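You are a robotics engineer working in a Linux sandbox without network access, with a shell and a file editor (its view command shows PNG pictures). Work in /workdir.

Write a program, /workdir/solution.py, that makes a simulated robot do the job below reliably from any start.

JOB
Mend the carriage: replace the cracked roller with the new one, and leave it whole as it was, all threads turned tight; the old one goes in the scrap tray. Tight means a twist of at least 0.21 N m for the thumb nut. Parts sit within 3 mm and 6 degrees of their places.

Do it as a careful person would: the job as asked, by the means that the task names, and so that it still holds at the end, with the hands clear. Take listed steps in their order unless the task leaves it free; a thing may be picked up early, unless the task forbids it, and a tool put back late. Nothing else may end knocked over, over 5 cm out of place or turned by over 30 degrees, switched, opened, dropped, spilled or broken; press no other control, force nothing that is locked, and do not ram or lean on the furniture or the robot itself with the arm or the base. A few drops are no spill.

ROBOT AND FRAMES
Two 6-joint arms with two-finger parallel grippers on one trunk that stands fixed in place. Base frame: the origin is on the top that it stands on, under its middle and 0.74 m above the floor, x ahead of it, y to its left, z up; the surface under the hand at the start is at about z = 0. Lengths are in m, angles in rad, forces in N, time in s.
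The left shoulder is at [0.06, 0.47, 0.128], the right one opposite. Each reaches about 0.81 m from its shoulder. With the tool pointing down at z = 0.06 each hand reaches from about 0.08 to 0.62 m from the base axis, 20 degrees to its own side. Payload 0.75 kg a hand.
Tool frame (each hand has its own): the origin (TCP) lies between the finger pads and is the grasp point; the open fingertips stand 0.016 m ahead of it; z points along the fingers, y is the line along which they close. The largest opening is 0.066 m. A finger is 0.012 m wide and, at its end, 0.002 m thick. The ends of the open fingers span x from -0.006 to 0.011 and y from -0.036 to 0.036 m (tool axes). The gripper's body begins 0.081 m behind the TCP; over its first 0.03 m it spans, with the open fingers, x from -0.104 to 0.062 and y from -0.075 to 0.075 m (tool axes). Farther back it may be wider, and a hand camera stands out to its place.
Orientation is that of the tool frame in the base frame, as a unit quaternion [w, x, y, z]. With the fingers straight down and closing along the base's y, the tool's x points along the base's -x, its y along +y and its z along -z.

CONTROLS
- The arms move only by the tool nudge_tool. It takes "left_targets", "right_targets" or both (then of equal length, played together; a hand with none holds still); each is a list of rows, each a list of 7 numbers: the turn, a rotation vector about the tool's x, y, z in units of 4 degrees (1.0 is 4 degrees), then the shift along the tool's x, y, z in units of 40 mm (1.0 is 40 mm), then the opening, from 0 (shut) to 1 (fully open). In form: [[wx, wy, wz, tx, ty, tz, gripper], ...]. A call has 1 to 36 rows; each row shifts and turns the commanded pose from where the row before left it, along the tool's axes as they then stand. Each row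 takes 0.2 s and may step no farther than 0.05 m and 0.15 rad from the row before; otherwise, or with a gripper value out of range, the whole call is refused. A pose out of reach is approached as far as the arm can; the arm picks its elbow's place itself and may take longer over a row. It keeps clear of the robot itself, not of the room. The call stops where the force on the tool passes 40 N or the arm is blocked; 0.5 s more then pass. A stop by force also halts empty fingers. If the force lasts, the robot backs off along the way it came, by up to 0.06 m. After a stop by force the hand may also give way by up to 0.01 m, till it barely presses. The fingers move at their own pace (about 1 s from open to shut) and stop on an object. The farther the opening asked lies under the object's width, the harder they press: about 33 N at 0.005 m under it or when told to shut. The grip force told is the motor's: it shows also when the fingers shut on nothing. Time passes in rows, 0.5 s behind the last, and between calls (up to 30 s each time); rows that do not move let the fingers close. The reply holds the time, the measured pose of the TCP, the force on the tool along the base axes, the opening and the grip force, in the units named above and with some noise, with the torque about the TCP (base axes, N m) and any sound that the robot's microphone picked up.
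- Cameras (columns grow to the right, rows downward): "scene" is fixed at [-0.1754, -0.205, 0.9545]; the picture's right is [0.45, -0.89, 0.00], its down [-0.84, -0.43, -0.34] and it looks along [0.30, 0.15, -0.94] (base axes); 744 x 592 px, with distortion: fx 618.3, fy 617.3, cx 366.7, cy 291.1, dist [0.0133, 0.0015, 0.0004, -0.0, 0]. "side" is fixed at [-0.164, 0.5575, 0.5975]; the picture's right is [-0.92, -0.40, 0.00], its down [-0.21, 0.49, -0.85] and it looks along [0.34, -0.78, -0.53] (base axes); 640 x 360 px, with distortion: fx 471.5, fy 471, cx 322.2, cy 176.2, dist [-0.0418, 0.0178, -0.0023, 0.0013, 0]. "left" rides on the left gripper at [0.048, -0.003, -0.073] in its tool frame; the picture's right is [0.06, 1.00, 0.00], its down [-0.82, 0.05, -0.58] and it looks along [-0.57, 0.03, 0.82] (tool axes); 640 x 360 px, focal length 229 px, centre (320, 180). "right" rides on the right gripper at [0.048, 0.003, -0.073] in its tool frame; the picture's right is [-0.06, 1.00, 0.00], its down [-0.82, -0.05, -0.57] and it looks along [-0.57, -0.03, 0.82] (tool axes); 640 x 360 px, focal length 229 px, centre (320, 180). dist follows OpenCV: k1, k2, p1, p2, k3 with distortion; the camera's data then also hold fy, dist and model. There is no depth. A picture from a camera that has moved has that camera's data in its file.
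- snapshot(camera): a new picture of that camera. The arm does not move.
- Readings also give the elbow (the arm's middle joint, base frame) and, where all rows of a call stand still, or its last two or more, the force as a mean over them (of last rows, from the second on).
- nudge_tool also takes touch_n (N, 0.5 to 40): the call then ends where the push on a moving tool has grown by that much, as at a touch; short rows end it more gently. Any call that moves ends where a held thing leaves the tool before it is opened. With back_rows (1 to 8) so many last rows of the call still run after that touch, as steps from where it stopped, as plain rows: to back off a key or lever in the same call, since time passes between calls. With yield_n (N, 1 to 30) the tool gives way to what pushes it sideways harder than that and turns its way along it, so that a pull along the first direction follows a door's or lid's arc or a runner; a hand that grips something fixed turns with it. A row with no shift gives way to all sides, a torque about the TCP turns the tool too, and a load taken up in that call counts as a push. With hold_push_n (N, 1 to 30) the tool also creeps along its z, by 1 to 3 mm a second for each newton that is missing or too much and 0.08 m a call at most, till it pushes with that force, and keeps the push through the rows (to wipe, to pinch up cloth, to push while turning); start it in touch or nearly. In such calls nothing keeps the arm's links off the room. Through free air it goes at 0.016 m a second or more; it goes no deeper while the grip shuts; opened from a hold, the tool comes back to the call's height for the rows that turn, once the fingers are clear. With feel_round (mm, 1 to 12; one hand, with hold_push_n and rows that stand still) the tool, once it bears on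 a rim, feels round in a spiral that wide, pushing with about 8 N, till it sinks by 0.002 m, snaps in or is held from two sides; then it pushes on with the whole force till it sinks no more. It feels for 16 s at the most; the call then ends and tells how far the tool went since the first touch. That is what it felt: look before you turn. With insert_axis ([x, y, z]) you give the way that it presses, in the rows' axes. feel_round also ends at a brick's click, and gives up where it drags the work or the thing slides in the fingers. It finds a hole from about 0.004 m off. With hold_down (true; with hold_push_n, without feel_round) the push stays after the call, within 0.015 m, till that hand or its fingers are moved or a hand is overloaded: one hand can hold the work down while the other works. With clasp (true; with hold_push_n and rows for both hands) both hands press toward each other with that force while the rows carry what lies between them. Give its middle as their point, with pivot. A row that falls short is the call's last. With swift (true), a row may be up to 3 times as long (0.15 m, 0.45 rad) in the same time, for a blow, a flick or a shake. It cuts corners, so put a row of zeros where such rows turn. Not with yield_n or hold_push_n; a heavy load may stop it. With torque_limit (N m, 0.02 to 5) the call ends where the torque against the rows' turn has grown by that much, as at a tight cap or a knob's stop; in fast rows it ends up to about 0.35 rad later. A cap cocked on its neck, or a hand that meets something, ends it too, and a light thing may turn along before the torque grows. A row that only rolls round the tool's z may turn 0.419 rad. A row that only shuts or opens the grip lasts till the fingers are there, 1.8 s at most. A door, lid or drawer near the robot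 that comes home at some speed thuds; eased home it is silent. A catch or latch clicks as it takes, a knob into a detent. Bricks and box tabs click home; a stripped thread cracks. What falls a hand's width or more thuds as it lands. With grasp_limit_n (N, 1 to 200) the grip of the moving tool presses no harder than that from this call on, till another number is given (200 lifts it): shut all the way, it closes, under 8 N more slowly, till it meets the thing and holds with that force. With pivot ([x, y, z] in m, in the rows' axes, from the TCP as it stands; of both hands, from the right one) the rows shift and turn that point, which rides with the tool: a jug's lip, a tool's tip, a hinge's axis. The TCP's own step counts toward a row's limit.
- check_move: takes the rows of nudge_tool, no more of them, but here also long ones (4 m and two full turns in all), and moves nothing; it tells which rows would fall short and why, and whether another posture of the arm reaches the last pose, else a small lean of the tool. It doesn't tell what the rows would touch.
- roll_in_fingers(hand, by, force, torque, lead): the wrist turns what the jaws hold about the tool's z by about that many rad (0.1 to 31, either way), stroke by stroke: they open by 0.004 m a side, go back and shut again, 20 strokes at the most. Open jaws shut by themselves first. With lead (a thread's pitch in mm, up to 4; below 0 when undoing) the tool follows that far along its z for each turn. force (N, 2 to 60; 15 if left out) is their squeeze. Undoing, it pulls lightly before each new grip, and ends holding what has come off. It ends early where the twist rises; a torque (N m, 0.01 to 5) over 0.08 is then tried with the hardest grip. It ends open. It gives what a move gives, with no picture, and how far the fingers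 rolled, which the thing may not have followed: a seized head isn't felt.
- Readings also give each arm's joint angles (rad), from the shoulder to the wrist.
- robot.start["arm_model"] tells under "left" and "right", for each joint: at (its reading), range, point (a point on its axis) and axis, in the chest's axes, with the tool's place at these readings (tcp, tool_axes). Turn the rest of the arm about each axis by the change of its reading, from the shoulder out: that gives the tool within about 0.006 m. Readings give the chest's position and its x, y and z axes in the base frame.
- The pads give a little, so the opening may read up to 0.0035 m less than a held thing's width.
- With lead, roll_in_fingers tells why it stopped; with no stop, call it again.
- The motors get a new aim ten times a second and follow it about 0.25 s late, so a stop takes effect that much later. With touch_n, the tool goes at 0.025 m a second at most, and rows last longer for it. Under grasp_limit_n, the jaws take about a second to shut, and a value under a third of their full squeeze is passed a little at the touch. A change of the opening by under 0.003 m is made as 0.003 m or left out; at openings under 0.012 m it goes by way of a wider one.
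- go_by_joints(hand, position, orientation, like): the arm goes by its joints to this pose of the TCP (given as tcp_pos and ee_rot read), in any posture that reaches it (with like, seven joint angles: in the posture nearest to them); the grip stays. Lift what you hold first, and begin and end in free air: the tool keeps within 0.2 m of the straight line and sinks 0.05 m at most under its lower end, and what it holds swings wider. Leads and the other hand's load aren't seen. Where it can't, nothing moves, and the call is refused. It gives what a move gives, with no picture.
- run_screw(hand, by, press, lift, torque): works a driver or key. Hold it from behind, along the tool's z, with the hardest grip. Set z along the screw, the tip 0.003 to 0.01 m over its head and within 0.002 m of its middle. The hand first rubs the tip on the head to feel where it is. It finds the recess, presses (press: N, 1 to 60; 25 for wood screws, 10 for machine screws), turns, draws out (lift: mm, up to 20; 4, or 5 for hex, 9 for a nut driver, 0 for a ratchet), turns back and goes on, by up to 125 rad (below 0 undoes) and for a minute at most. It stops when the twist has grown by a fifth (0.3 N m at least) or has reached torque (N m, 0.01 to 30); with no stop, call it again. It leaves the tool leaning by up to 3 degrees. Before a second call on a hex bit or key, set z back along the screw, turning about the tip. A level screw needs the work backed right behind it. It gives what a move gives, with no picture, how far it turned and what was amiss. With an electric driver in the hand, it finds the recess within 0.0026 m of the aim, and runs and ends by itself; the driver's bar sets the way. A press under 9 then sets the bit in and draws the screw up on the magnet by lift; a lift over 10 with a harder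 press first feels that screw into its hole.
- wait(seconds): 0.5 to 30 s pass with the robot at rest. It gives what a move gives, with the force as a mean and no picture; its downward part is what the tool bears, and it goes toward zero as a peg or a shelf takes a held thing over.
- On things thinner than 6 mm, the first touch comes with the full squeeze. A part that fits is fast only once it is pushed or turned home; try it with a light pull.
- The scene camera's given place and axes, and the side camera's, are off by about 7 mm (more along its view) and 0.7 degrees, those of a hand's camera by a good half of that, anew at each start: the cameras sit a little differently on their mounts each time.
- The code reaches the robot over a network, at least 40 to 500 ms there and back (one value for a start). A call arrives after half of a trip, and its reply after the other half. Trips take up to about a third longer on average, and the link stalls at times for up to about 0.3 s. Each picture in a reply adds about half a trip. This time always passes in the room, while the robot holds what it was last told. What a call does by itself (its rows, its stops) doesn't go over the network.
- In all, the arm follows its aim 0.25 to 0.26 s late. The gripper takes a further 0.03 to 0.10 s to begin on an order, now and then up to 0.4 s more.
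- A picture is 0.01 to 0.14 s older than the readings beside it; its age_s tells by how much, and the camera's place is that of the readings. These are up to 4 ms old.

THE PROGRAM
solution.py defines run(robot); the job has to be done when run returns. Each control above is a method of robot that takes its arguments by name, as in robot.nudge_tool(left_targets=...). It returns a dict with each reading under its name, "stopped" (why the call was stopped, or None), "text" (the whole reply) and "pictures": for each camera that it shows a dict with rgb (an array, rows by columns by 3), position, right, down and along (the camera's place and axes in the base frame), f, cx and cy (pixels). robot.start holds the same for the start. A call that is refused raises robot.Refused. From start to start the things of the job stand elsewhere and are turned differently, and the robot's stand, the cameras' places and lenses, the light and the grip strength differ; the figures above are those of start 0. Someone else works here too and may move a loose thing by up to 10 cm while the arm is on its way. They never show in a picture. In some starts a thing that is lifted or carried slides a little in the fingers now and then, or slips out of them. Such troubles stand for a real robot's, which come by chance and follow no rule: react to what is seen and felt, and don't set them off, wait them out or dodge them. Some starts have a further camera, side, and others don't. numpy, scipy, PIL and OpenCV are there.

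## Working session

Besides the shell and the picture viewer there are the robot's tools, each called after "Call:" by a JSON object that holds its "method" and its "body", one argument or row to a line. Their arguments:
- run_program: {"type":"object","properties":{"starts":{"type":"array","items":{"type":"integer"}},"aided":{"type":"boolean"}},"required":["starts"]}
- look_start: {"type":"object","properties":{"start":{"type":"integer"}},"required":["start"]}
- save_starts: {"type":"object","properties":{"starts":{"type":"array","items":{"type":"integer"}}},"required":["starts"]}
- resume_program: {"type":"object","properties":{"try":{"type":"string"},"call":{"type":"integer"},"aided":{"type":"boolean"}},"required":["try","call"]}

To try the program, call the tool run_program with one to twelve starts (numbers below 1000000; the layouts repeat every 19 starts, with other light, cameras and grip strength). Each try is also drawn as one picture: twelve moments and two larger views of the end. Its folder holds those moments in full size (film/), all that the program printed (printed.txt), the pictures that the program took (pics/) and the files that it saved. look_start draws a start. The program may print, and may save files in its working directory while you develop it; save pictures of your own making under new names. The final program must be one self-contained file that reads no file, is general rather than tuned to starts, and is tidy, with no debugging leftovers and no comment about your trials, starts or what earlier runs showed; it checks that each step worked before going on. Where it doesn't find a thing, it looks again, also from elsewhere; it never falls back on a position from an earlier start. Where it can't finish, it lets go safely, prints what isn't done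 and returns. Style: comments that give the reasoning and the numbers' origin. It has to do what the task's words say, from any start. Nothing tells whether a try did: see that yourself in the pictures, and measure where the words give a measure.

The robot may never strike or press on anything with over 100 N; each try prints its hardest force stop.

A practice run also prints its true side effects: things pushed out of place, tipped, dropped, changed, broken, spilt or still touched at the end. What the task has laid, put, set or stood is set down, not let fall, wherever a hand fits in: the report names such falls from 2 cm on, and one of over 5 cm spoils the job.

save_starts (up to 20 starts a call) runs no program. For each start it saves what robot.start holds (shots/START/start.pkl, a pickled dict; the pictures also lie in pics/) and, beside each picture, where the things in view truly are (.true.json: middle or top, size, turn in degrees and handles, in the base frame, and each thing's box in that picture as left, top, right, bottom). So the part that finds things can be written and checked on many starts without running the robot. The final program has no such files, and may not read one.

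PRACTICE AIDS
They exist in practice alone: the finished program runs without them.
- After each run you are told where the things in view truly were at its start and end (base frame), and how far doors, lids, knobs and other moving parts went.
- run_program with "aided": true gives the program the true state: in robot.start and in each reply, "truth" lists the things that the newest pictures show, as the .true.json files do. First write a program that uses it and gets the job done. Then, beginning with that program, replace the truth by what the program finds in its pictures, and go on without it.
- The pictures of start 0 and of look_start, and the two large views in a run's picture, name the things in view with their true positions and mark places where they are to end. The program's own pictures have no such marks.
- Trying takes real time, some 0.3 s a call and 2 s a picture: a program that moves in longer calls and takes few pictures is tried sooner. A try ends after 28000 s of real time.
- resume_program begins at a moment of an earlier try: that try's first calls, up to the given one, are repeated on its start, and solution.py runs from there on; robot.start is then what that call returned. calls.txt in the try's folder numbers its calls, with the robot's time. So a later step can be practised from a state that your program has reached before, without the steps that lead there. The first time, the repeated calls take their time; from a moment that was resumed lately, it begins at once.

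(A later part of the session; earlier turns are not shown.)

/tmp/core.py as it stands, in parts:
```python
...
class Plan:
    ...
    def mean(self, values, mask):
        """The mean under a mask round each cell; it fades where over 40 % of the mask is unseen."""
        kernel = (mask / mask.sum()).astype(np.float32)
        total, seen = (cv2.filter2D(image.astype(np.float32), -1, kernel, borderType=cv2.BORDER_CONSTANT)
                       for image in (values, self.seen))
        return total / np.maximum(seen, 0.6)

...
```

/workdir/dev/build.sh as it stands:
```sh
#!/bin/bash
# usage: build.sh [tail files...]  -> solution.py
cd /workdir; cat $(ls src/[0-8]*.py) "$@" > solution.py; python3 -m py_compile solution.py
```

```bash
cd /workdir && grep -h "twists" -A1 runs/025_start*/log.txt | grep -o "true .*" | head -40
```

```text
true [  0. -70.  57.] tilt 0 yaw 218.0
true [ 0. 70. 57.] tilt 0 yaw -82.0
true [  0. -70.  57.] tilt 0 yaw 210.0
true [ 0. 70. 57.] tilt 0 yaw 180.0
true [  0. -70.  57.] tilt 0 yaw 219.0
true [ 0. 70. 57.] tilt 0 yaw 164.0
true [  0. -70.  57.] tilt 0 yaw 194.0
true [ 0. 70. 57.] tilt 0 yaw 188.0
true [  0. -70.  57.] tilt 0 yaw 214.0
true [ 0. 70. 57.] tilt 0 yaw 116.0
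true [  0. -70.  57.] tilt 0 yaw 216.0
true [ 0. 70. 57.] tilt 0 yaw 77.0
true [  0. -70.  57.] tilt 0 yaw 94.0
true [ 0. 70. 57.] tilt 0 yaw 167.0
true [  0. -70.  57.] tilt 0 yaw 149.0
true [ 0. 70. 57.] tilt 0 yaw 91.0
true [  0. -70.  57.] tilt 0 yaw 79.0
true [ 0. 70. 57.] tilt 0 yaw 173.0
true [  0. -70.  57.] tilt 0 yaw 139.0
true [ 0. 70. 57.] tilt 0 yaw 111.0
true [  0. -70.  57.] tilt 0 yaw 82.0
true [ 0. 70. 57.] tilt 0 yaw 260.0
true [  0. -70.  57.] tilt 0 yaw 152.0
true [ 0. 70. 57.] tilt 0 yaw 152.0
```

Call:
{"method": "run_program", "body": {
  "starts": [216,226,240,241,242,243],
  "aided": true
}}

```text
start 216: the program ran to its end; ended at 1060 s after 765 calls; force stops 0; side effects: none; picture: runs/028_start216/film.png
truly, at the start (base frame, m): roller middle [0.166, 0.1, 0.026], turned -90.0 degrees; roller middle [0.214, 0.1, 0.026], turned -90.0 degrees; roller middle [0.064, 0.082, 0.008], turned 132.0 degrees; roller middle [0.214, 0.02, 0.026], turned -90.0 degrees; cup deck middle [0.19, 0.06, 0.044], turned -90.0 degrees; rubber buffer middle [0.19, 0.13, 0.05], turned -90.0 degrees; rubber buffer middle [0.19, -0.01, 0.05], turned -90.0 degrees; thumb nut middle [0.19, 0.13, 0.065], turned -90.0 degrees; thumb nut middle [0.19, -0.01, 0.065], turned -90.0 degrees; cracked roller middle [0.166, 0.02, 0.026], turned -90.0 degrees; w scrap top [0.32, -0.231, 0.004], turned -61.0 degrees; leaflet middle [0.388, 0.172, 0.133], turned -99.0 degrees; scrap tray middle [0.32, -0.231, 0.013], turned -61.0 degrees; carriage chassis middle [0.19, 0.06, 0.035], turned -90.0 degrees
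truly, at the end (base frame, m): roller middle [0.166, 0.1, 0.026], turned -90.0 degrees; roller middle [0.214, 0.099, 0.026], turned -90.0 degrees; roller middle [0.166, 0.019, 0.026], turned 9.0 degrees; roller middle [0.213, 0.02, 0.026], turned -90.0 degrees; cup deck middle [0.189, 0.06, 0.044], turned -90.0 degrees; rubber buffer middle [0.191, 0.13, 0.05], turned -90.0 degrees; rubber buffer middle [0.19, -0.01, 0.05], turned -89.0 degrees; thumb nut middle [0.19, 0.13, 0.065], turned -17.0 degrees; thumb nut middle [0.19, -0.01, 0.065], turned 133.0 degrees; cracked roller middle [0.32, -0.236, 0.012], turned -135.0 degrees; w scrap top [0.32, -0.231, 0.004], turned -61.0 degrees; scrap tray middle [0.32, -0.231, 0.013], turned -61.0 degrees; leaflet middle [0.388, 0.172, 0.133], turned -99.0 degrees; green measure body middle [0.28, -0.725, 0.048], turned -102.0 degrees; short sight glass middle [0.155, -0.76, 0.018], turned 90.0 degrees; carriage chassis middle [0.19, 0.06, 0.035], turned -90.0 degrees
DONE call 765 sim 1060.0 real 2740 cpu 23

start 226: the program ran to its end; ended at 1342 s after 770 calls; force stops 0; side effects: none; picture: runs/028_start226/film.png
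truly, at the start (base frame, m): roller middle [0.116, 0.0, 0.026], turned -90.0 degrees; roller middle [0.164, 0.0, 0.026], turned -90.0 degrees; roller middle [0.111, -0.251, 0.008], turned -39.0 degrees; roller middle [0.164, -0.08, 0.026], turned -90.0 degrees; cup deck middle [0.14, -0.04, 0.044], turned -90.0 degrees; rubber buffer middle [0.14, 0.03, 0.05], turned -90.0 degrees; rubber buffer middle [0.14, -0.11, 0.05], turned -90.0 degrees; thumb nut middle [0.14, 0.03, 0.065], turned -90.0 degrees; thumb nut middle [0.14, -0.11, 0.065], turned -90.0 degrees; cracked roller middle [0.116, -0.08, 0.026], turned -90.0 degrees; w scrap top [0.243, -0.29, 0.004], turned -113.0 degrees; scrap tray middle [0.243, -0.29, 0.013], turned -113.0 degrees; leaflet middle [0.417, 0.077, 0.133], turned -85.0 degrees
truly, at the end (base frame, m): roller middle [0.116, 0.0, 0.026], turned -88.0 degrees; roller middle [0.164, -0.001, 0.026], turned -92.0 degrees; roller middle [0.116, -0.08, 0.026], turned -24.0 degrees; roller middle [0.164, -0.08, 0.026], turned -91.0 degrees; cup deck middle [0.14, -0.041, 0.044], turned -91.0 degrees; rubber buffer middle [0.14, 0.029, 0.05], turned -90.0 degrees; rubber buffer middle [0.139, -0.11, 0.05], turned -91.0 degrees; thumb nut middle [0.14, 0.03, 0.065], turned 53.0 degrees; thumb nut middle [0.14, -0.11, 0.065], turned 5.0 degrees; cracked roller middle [0.248, -0.29, 0.012], turned -30.0 degrees; w scrap top [0.243, -0.29, 0.004], turned -113.0 degrees; scrap tray middle [0.243, -0.29, 0.013], turned -113.0 degrees; leaflet middle [0.417, 0.077, 0.133], turned -85.0 degrees; carriage chassis middle [0.14, -0.04, 0.035], turned -90.0 degrees; green measure body middle [0.23, -0.825, 0.048], turned -102.0 degrees
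DONE call 770 sim 1341.5 real 3577 cpu 23

start 240: the program ran to its end; ended at 1008 s after 702 calls; force stops 0; side effects: none; picture: runs/028_start240/film.png
truly, at the start (base frame, m): roller middle [0.116, 0.05, 0.026], turned -90.0 degrees; roller middle [0.164, 0.05, 0.026], turned -90.0 degrees; roller middle [0.047, -0.084, 0.008], turned 75.0 degrees; roller middle [0.164, -0.03, 0.026], turned -90.0 degrees; cup deck middle [0.14, 0.01, 0.044], turned -90.0 degrees; rubber buffer middle [0.14, 0.08, 0.05], turned -90.0 degrees; rubber buffer middle [0.14, -0.06, 0.05], turned -90.0 degrees; thumb nut middle [0.14, 0.08, 0.065], turned -90.0 degrees; thumb nut middle [0.14, -0.06, 0.065], turned -90.0 degrees; cracked roller middle [0.116, -0.03, 0.026], turned -90.0 degrees; w scrap top [0.181, -0.232, 0.004], turned -80.0 degrees; scrap tray middle [0.181, -0.232, 0.013], turned -80.0 degrees; leaflet middle [0.337, 0.128, 0.133], turned -90.0 degrees
truly, at the end (base frame, m): roller middle [0.115, 0.049, 0.026], turned -90.0 degrees; roller middle [0.164, 0.05, 0.026], turned -90.0 degrees; roller middle [0.116, -0.031, 0.026], turned -151.0 degrees; roller middle [0.164, -0.031, 0.026], turned -90.0 degrees; cup deck middle [0.14, 0.009, 0.044], turned -90.0 degrees; rubber buffer middle [0.14, 0.079, 0.05], turned -90.0 degrees; rubber buffer middle [0.14, -0.06, 0.05], turned -91.0 degrees; thumb nut middle [0.139, 0.079, 0.065], turned -39.0 degrees; thumb nut middle [0.14, -0.061, 0.065], turned 36.0 degrees; cracked roller middle [0.181, -0.234, 0.012], turned -164.0 degrees; w scrap top [0.181, -0.231, 0.004], turned -80.0 degrees; scrap tray middle [0.181, -0.231, 0.013], turned -80.0 degrees; leaflet middle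 [0.337, 0.128, 0.133], turned -90.0 degrees
DONE call 702 sim 1008.2 real 2688 cpu 24

start 241: the program ran to its end; ended at 1102 s after 750 calls; force stops 0; side effects: none; picture: runs/028_start241/film.png
truly, at the start (base frame, m): roller middle [0.166, 0.1, 0.026], turned -90.0 degrees; roller middle [0.214, 0.1, 0.026], turned -90.0 degrees; roller middle [0.315, 0.182, 0.008], turned -26.0 degrees; roller middle [0.214, 0.02, 0.026], turned -90.0 degrees; cup deck middle [0.19, 0.06, 0.044], turned -90.0 degrees; rubber buffer middle [0.19, 0.13, 0.05], turned -90.0 degrees; rubber buffer middle [0.19, -0.01, 0.05], turned -90.0 degrees; thumb nut middle [0.19, 0.13, 0.065], turned -90.0 degrees; thumb nut middle [0.19, -0.01, 0.065], turned -90.0 degrees; cracked roller middle [0.166, 0.02, 0.026], turned -90.0 degrees; w scrap top [0.224, -0.179, 0.004], turned 0.0 degrees; leaflet middle [0.516, 0.062, 0.133], turned -88.0 degrees; scrap tray middle [0.224, -0.179, 0.013], turned 0.0 degrees; carriage chassis middle [0.19, 0.06, 0.035], turned -90.0 degrees
truly, at the end (base frame, m): roller middle [0.165, 0.1, 0.026], turned -88.0 degrees; roller middle [0.214, 0.1, 0.026], turned -90.0 degrees; roller middle [0.165, 0.02, 0.026], turned 5.0 degrees; roller middle [0.213, 0.02, 0.026], turned -86.0 degrees; cup deck middle [0.19, 0.06, 0.044], turned -90.0 degrees; rubber buffer middle [0.19, 0.13, 0.05], turned -90.0 degrees; rubber buffer middle [0.19, -0.011, 0.05], turned -89.0 degrees; thumb nut middle [0.189, 0.13, 0.065], turned 144.0 degrees; thumb nut middle [0.19, -0.01, 0.065], turned 42.0 degrees; cracked roller middle [0.226, -0.179, 0.012], turned -90.0 degrees; w scrap top [0.224, -0.179, 0.004], turned 0.0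 degrees; scrap tray middle [0.224, -0.179, 0.013], turned 0.0 degrees; carriage chassis middle [0.189, 0.06, 0.035], turned -90.0 degrees
DONE call 750 sim 1101.5 real 2793 cpu 23

start 242: the program ran to its end; ended at 1161 s after 763 calls; force stops 0; side effects: none; picture: runs/028_start242/film.png
truly, at the start (base frame, m): roller middle [0.166, 0.0, 0.026], turned -90.0 degrees; roller middle [0.214, 0.0, 0.026], turned -90.0 degrees; roller middle [0.3, -0.068, 0.008], turned -153.0 degrees; roller middle [0.214, -0.08, 0.026], turned -90.0 degrees; cup deck middle [0.19, -0.04, 0.044], turned -90.0 degrees; rubber buffer middle [0.19, 0.03, 0.05], turned -90.0 degrees; rubber buffer middle [0.19, -0.11, 0.05], turned -90.0 degrees; thumb nut middle [0.19, 0.03, 0.065], turned -90.0 degrees; thumb nut middle [0.19, -0.11, 0.065], turned -90.0 degrees; cracked roller middle [0.166, -0.08, 0.026], turned -90.0 degrees; w scrap top [0.129, -0.244, 0.004], turned 74.0 degrees; scrap tray middle [0.129, -0.244, 0.013], turned 74.0 degrees; leaflet middle [0.501, -0.107, 0.133], turned -95.0 degrees
truly, at the end (base frame, m): roller middle [0.167, 0.0, 0.026], turned -89.0 degrees; roller middle [0.214, -0.001, 0.026], turned -86.0 degrees; roller middle [0.166, -0.08, 0.026], turned 140.0 degrees; roller middle [0.214, -0.081, 0.026], turned -91.0 degrees; cup deck middle [0.19, -0.039, 0.044], turned -90.0 degrees; rubber buffer middle [0.19, 0.029, 0.05], turned -90.0 degrees; rubber buffer middle [0.189, -0.11, 0.05], turned -90.0 degrees; thumb nut middle [0.19, 0.03, 0.065], turned 54.0 degrees; thumb nut middle [0.19, -0.11, 0.065], turned 13.0 degrees; cracked roller middle [0.131, -0.244, 0.012], turned -30.0 degrees; w scrap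 top [0.129, -0.244, 0.004], turned 74.0 degrees; scrap tray middle [0.129, -0.244, 0.013], turned 74.0 degrees; leaflet middle [0.501, -0.107, 0.133], turned -95.0 degrees; carriage chassis middle [0.19, -0.04, 0.035], turned -90.0 degrees
DONE call 763 sim 1160.8 real 3034 cpu 23

start 243: the program ran to its end; ended at 1057 s after 748 calls; force stops 0; side effects: none; picture: runs/028_start243/film.png
truly, at the start (base frame, m): roller middle [0.166, 0.0, 0.026], turned -90.0 degrees; roller middle [0.214, 0.0, 0.026], turned -90.0 degrees; roller middle [0.016, -0.139, 0.008], turned 154.0 degrees; roller middle [0.214, -0.08, 0.026], turned -90.0 degrees; cup deck middle [0.19, -0.04, 0.044], turned -90.0 degrees; rubber buffer middle [0.19, 0.03, 0.05], turned -90.0 degrees; rubber buffer middle [0.19, -0.11, 0.05], turned -90.0 degrees; thumb nut middle [0.19, 0.03, 0.065], turned -90.0 degrees; thumb nut middle [0.19, -0.11, 0.065], turned -90.0 degrees; cracked roller middle [0.166, -0.08, 0.026], turned -90.0 degrees; w scrap top [0.061, -0.267, 0.004], turned 84.0 degrees; scrap tray middle [0.061, -0.267, 0.013], turned 84.0 degrees
truly, at the end (base frame, m): roller middle [0.166, -0.001, 0.026], turned -91.0 degrees; roller middle [0.214, -0.001, 0.026], turned -91.0 degrees; roller middle [0.166, -0.08, 0.026], turned -13.0 degrees; roller middle [0.214, -0.081, 0.026], turned -91.0 degrees; cup deck middle [0.19, -0.04, 0.044], turned -90.0 degrees; rubber buffer middle [0.19, 0.029, 0.05], turned -92.0 degrees; rubber buffer middle [0.189, -0.111, 0.05], turned -91.0 degrees; thumb nut middle [0.189, 0.029, 0.065], turned -28.0 degrees; thumb nut middle [0.19, -0.111, 0.065], turned 36.0 degrees; cracked roller middle [0.059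, -0.266, 0.012], turned -14.0 degrees; w scrap top [0.061, -0.267, 0.004], turned 84.0 degrees; scrap tray middle [0.061, -0.267, 0.013], turned 84.0 degrees; carriage chassis middle [0.19, -0.041, 0.035], turned -90.0 degrees; leaflet middle [0.416, -0.024, 0.133], turned -90.0 degrees
DONE call 748 sim 1056.7 real 2809 cpu 23
```

```bash
cd /workdir; for d in runs/028_start*; do echo $d; grep -h "twists" $d/log.txt | python3 -c "
import sys,re,numpy as np
for l in sys.stdin:
    a,b=l.split('|'); t=np.array(list(map(float,a.split('twists')[1].split()[1:])))
    y=list(map(float,re.findall(r'yaw (-?[\d.]+)',b)))
    st=[t[i*21+1:i*21+21] for i in range((len(t)+1)//21)]
    print(' ',a.split('twists')[1].split()[0],len(t),'max3',[round(np.convolve(s,np.ones(3)/3).max(),2) for s in st],'mean',[round(s.mean(),2) for s in st],'peak',t.max(),'turned',(y[0]-y[1])%360 if len(y)==2 else y)
"; grep -h "trying again" $d/log.txt; done
```

```text
runs/028_start216
  True 84 max3 [np.float64(0.59), np.float64(0.49), np.float64(0.6), np.float64(0.56)] mean [np.float64(0.37), np.float64(0.32), np.float64(0.41), np.float64(0.48)] peak 0.65 turned 71.0
  True 84 max3 [np.float64(0.42), np.float64(0.55), np.float64(0.48), np.float64(0.52)] mean [np.float64(0.28), np.float64(0.35), np.float64(0.36), np.float64(0.39)] peak 0.58 turned 40.0
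runs/028_start226
  True 84 max3 [np.float64(0.82), np.float64(0.53), np.float64(0.54), np.float64(0.76)] mean [np.float64(0.45), np.float64(0.38), np.float64(0.38), np.float64(0.48)] peak 0.93 turned 38.0
  True 84 max3 [np.float64(0.48), np.float64(0.47), np.float64(0.5), np.float64(0.48)] mean [np.float64(0.27), np.float64(0.35), np.float64(0.38), np.float64(0.39)] peak 0.55 turned 64.0
runs/028_start240
  True 84 max3 [np.float64(0.55), np.float64(0.51), np.float64(0.52), np.float64(0.49)] mean [np.float64(0.38), np.float64(0.42), np.float64(0.42), np.float64(0.34)] peak 0.62 turned 16.0
  True 84 max3 [np.float64(0.54), np.float64(0.53), np.float64(0.55), np.float64(0.52)] mean [np.float64(0.34), np.float64(0.43), np.float64(0.37), np.float64(0.35)] peak 0.76 turned 40.0
runs/028_start241
  True 84 max3 [np.float64(0.48), np.float64(0.54), np.float64(0.54), np.float64(0.48)] mean [np.float64(0.36), np.float64(0.41), np.float64(0.38), np.float64(0.39)] peak 0.64 turned 47.0
  True 84 max3 [np.float64(0.61), np.float64(0.51), np.float64(0.51), np.float64(0.48)] mean [np.float64(0.37), np.float64(0.35), np.float64(0.35), np.float64(0.36)] peak 0.76 turned 7.0
the new roller does not show where it was; trying again
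runs/028_start242
  True 84 max3 [np.float64(0.49), np.float64(0.49), np.float64(0.54), np.float64(0.51)] mean [np.float64(0.37), np.float64(0.32), np.float64(0.41), np.float64(0.4)] peak 0.62 turned 53.0
  True 84 max3 [np.float64(0.49), np.float64(0.52), np.float64(0.53), np.float64(0.53)] mean [np.float64(0.39), np.float64(0.34), np.float64(0.33), np.float64(0.37)] peak 0.74 turned 19.0
runs/028_start243
  True 84 max3 [np.float64(0.52), np.float64(0.55), np.float64(0.55), np.float64(0.57)] mean [np.float64(0.32), np.float64(0.42), np.float64(0.46), np.float64(0.42)] peak 0.77 turned 72.0
  True 84 max3 [np.float64(0.47), np.float64(0.56), np.float64(0.51), np.float64(0.53)] mean [np.float64(0.29), np.float64(0.39), np.float64(0.39), np.float64(0.39)] peak 0.75 turned 39.0
```

```bash
cd /workdir && dev/build.sh && cp solution.py /tmp/final_v2.py && wc -l solution.py && awk 'length>120' solution.py | wc -l; grep -n -i "truth\|trial\|debug\|open(\|pickle\|imwrite\|start [0-9]\|earlier\|practice\|sleep" solution.py; python3 -m pyflakes solution.py 2>&1 | head; grep -n "^import\|^from" solution.py; grep -n "print(" solution.py; sed -n '/def begin_stroke/,/def mend/p' solution.py
```

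```text
2006 solution.py
0
python3.13: No module named pyflakes
12:import cv2
13:import numpy as np
14:from scipy.linalg import block_diag
15:from scipy.ndimage import gaussian_filter1d, uniform_filter1d
16:from scipy.spatial.transform import Rotation
1768:                print(f"{mishap}; trying again")
1782:                print(mishap)
1889:                print(f"{mishap}; trying again")
1930:                print(f"{mishap}; trying again")
1995:                print(trouble)
2003:        print(f"Not done: {job.step}, and all that follows; {trouble}.")
2006:        print("The carriage is mended, and the cracked roller lies in the scrap tray.")
    def begin_stroke(self, arm, nut, roll):
        """Turns the open hand back to that angle of its last joint, and shuts it on the nut."""
        arm.roll(roll - arm.sign * arm.angles[ROLL])
        # The thread draws the soft arm along, so it is put right now and then.
        arm.settle(grip_on(nut, nut.seat, yaw_of(arm.tool)), within=2 * MM, height_within=2 * MM)
        self.shut_on(arm, nut)

    def turn_nut(self, arm, nut, height, **options):
        """Turns a nut stroke by stroke till it should be at that height, or the twist stops it.

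        The fingers stay where they grip a tight nut; the 6 mm of thread are less than its head.
        """
        turn = (height - nut.pose[2, 3]) / PITCH * 2 * np.pi
        self.reach_to(arm, grip_on(nut, nut.seat, self.carriage_yaw(arm)))
        arm.set_grip(opening_for(nut))
        first, last = arm.sign * arm.angles[ROLL] + self.free_turns(arm)[::1 if turn > 0 else -1]
        for _ in range(int(np.ceil(turn / (last - first)))):
            self.begin_stroke(arm, nut, first)
            turned = nut.seat @ upright(yaw=last - first) @ inverse(nut.seat) @ arm.tool
            stopped = arm.roll(last - first, **options)["stopped"]
            if not stopped:
                nut.pose[2, 3] = np.clip(nut.pose[2, 3] + (last - first) / (2 * np.pi) * PITCH, NUT_SEAT, NUT_FREE)
            if nut.pose[2, 3] == NUT_FREE:  # off its thread it drifts with the hand, and would tip off the stud
                arm.settle(turned, within=1.5 * MM, height_within=2 * MM)
            arm.set_grip(opening_for(nut))
            if stopped:
                break

    def unscrew(self, arm, nut):
        """Turns a good turn more than the thread is long, and sees that the nut has risen."""
        turned = False
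        for _ in range(4):
            try:
                self.hover_over(arm, nut)
                if turned and nut.pose[2, 3] > NUT_FREE - 1 * MM:
                    return
                self.turn_nut(arm, nut, NUT_FREE + 1.3 * PITCH)
                turned = True
            except Mishap as mishap:
                print(f"{mishap}; trying again")
                self.back_off(nut)
                if nut.lost:
                    self.search(nut)
                    nut.seated = self.is_home(nut)
                    if not nut.seated:
                        return
        raise Trouble(f"the {nut.name} does not come off")

    def tighten(self, arm, nut, enough):
        """Four strokes of small steps; tells whether each met that twist, as a mean over three steps.

        The twist builds up over some 60 degrees, and its readings jump well before the nut is fast.
        So the nut is turned on till the fingers only slip, which is too little to strip the thread.
        """
        self.reach_to(arm, grip_on(nut, nut.seat, self.carriage_yaw(arm)))
        onward, back = self.free_turns(arm)
        stroke = min(1.0, back - onward)
        first = arm.sign * arm.angles[ROLL] + max(0, stroke + onward)
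        for _ in range(4):
            self.begin_stroke(arm, nut, first)
            twists = [0.0]
            while len(twists) <= 20 and not arm.roll(-stroke / 20)["stopped"]:
                twists.append(arm.torque[2])
            arm.set_grip(opening_for(nut))
            if np.convolve(twists, np.ones(3) / 3).max() < enough:
                return False
        return True

    def screw_on(self, arm, nut):
        """Runs the nut down, sees that it is, and tightens it; a weak grip has to do with a little less."""
        for enough in np.linspace(TIGHT, TIGHT_ENOUGH, 8):
            try:
                self.put_back(arm, nut)
                self.hover_over(arm, nut)
                if nut.pose[2, 3] < NUT_SEAT + 1.5 * MM and self.tighten(arm, nut, enough):
                    arm.move(backed(arm.tool, HOVER), step=8 * MM)
                    return
                # The running nut takes under 0.1 N m.
                self.turn_nut(arm, nut, min(nut.pose[2, 3], NUT_SEAT) - 2 * PITCH, torque_limit=0.18)
            except Mishap as mishap:
                print(f"{mishap}; trying again")
                self.back_off(nut)
        raise Trouble(f"the {nut.name} did not get tight")

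    # ---- the order of the work

    def mend(self):
```

```bash
cd /workdir && cat src/10_geometry.py src/20_picture.py src/35_plan.py | grep -n "#\|\"\"\"" | cut -c1-150 | head -70; echo ......; cat src/30_shapes.py src/50_bench.py | grep -n "#" | cut -c1-150
```

```text
11:# ---------------------------------------------------------------- rigid poses (4 x 4 matrices)
29:    """The pose for a rotation vector followed by a shift."""
50:    """A tool pose with the fingers straight down; at yaw 0 they close along y."""
55:    """The turn about the vertical, of an upright part or of a tool that points down."""
60:    """The angle of a part's axis from straight up."""
65:    """A tool's turn from straight down about the line along which its fingers close."""
87:# ---------------------------------------------------------------- pictures
90:    """One picture, with its colours taken relative to the green top.
94:    """
110:        self.hidden = np.zeros_like(self.light)  # where the fingers are in the way
111:        self.camera = None                       # the camera's true pose in the jig's frame
115:        """A map from 0 to 1 of how much each pixel looks like that stuff."""
121:        """A map that is high on that stuff and low on what a part may lie on."""
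126:        """Where points, given in the camera's frame, show."""
146:    """Brass that mirrors the lamp burns out to white; that counts within 20 pixels of what keeps its colour."""
152:# Measured (red, blue) relative to the top: jig (0.12, 0.31), brass (0.43, -0.6), roller
153:# (0.67, -0.3), cracked roller (0.37, 0.0), bare metal and paper (0.23, 0.11), rubber and the
154:# fingers (0.2, 0.2) at a third of the top's brightness, tray (0.9, 0.15). Glare draws each of
155:# them toward the paper's, so brass and orange are told apart by their direction from there.
156:# In deep shade the top turns bluish, up to (0.07, 0.28); "green" takes that in, too.
183:    """Looks along each normal for an edge; returns its offset in pixels and whether there is one.
187:    """
205:# ---------------------------------------------------------------- finding things from afar
208:    """A picture redrawn as seen from straight above: a square of a level plane round `centre`."""
216:        # Far off the axis the distortion's formula folds back into the picture.
221:        """Counts as unseen what lies behind that shape."""
229:        """The mean under a mask round each cell; it fades where over 40 % of the mask is unseen."""
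236:        """The best place for a shape, with a score from 0 to 1: its colour within, the top around."""
......
1:# ---------------------------------------------------------------- shapes and their edges
2:# An edge is an array of rows (x, y, z, dx, dy, dz): points with the direction in which the edge
3:# runs there, anticlockwise round its shape as the camera sees it.
155:            # Brass on brass hardly shows, so the boss counts only where it stands out beside the head.
237:# Sizes and places in the jig's frame (origin on the top under the carriage's middle, y along
238:# the carriage), measured by fitting these very edges to many close pictures at once.
240:BUFFER = Ring(18.9 * MM, 14 * MM, (0, 14 * MM), [[]], "dark", 14 * MM)  # its hole is black on black
257:AIRSPACE = Shape([Solid(POCKET.size, 0, STUD_TOP)])  # a hand on its way keeps out of this
266:    outline[(abs(outline[:, 1]) > y + 1e-4) & (outline[:, 2] > 0), 2] = 3.6 * MM  # the tabs are thinner
270:# Corners of one finger in the tool's frame, with y counted from its pad: its shoulder, the two
271:# corners of its tip, its heel, and the rim of its window. Measured like the parts.
309:# ---------------------------------------------------------------- fitting edges to a picture
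329:    EDGE_NOISE = 0.7  # pixels; the scatter is 0.25, but neighbouring points err alike
374:# ---------------------------------------------------------------- the things on the bench
376:# How far a part may be from a guess, as three turns and three shifts: lying flat on the top,
377:# or flat on something else, on its stud or pin, between the fingers (tool axes), and fallen anyhow.
455:    # ---- the scene camera
482:        # Farther than 0.3 m it is out of the way, and there the wall behind the top looks like it.
492:        allowed &= from_mast[..., 0] > -MAST.extent  # the top ends right behind the mast
495:        if thing.shape.colour == "dark":  # so are the arms, which rest farther out
498:            if other is self.leaflet:  # it has pictures of the parts on it
509:    # ---- the hand cameras
543:            if reach <= 3:  # close enough not to mistake one edge for its neighbour
554:            # The first picture: try out the offsets that shift, turn and scale the view most.
584:        fit.share *= min(1, fit.count / 30)  # a few points fit anywhere
667:                if shape is DECK:  # on the chassis, which is of the same metal, only its cup stands out
675:            # Seen from above, a slight tilt looks much like none, and is far less likely.
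681:                if shape is DECK and place[:3, 0] @ part.pose[:3, 0] < 0:  # its two ends look alike
```

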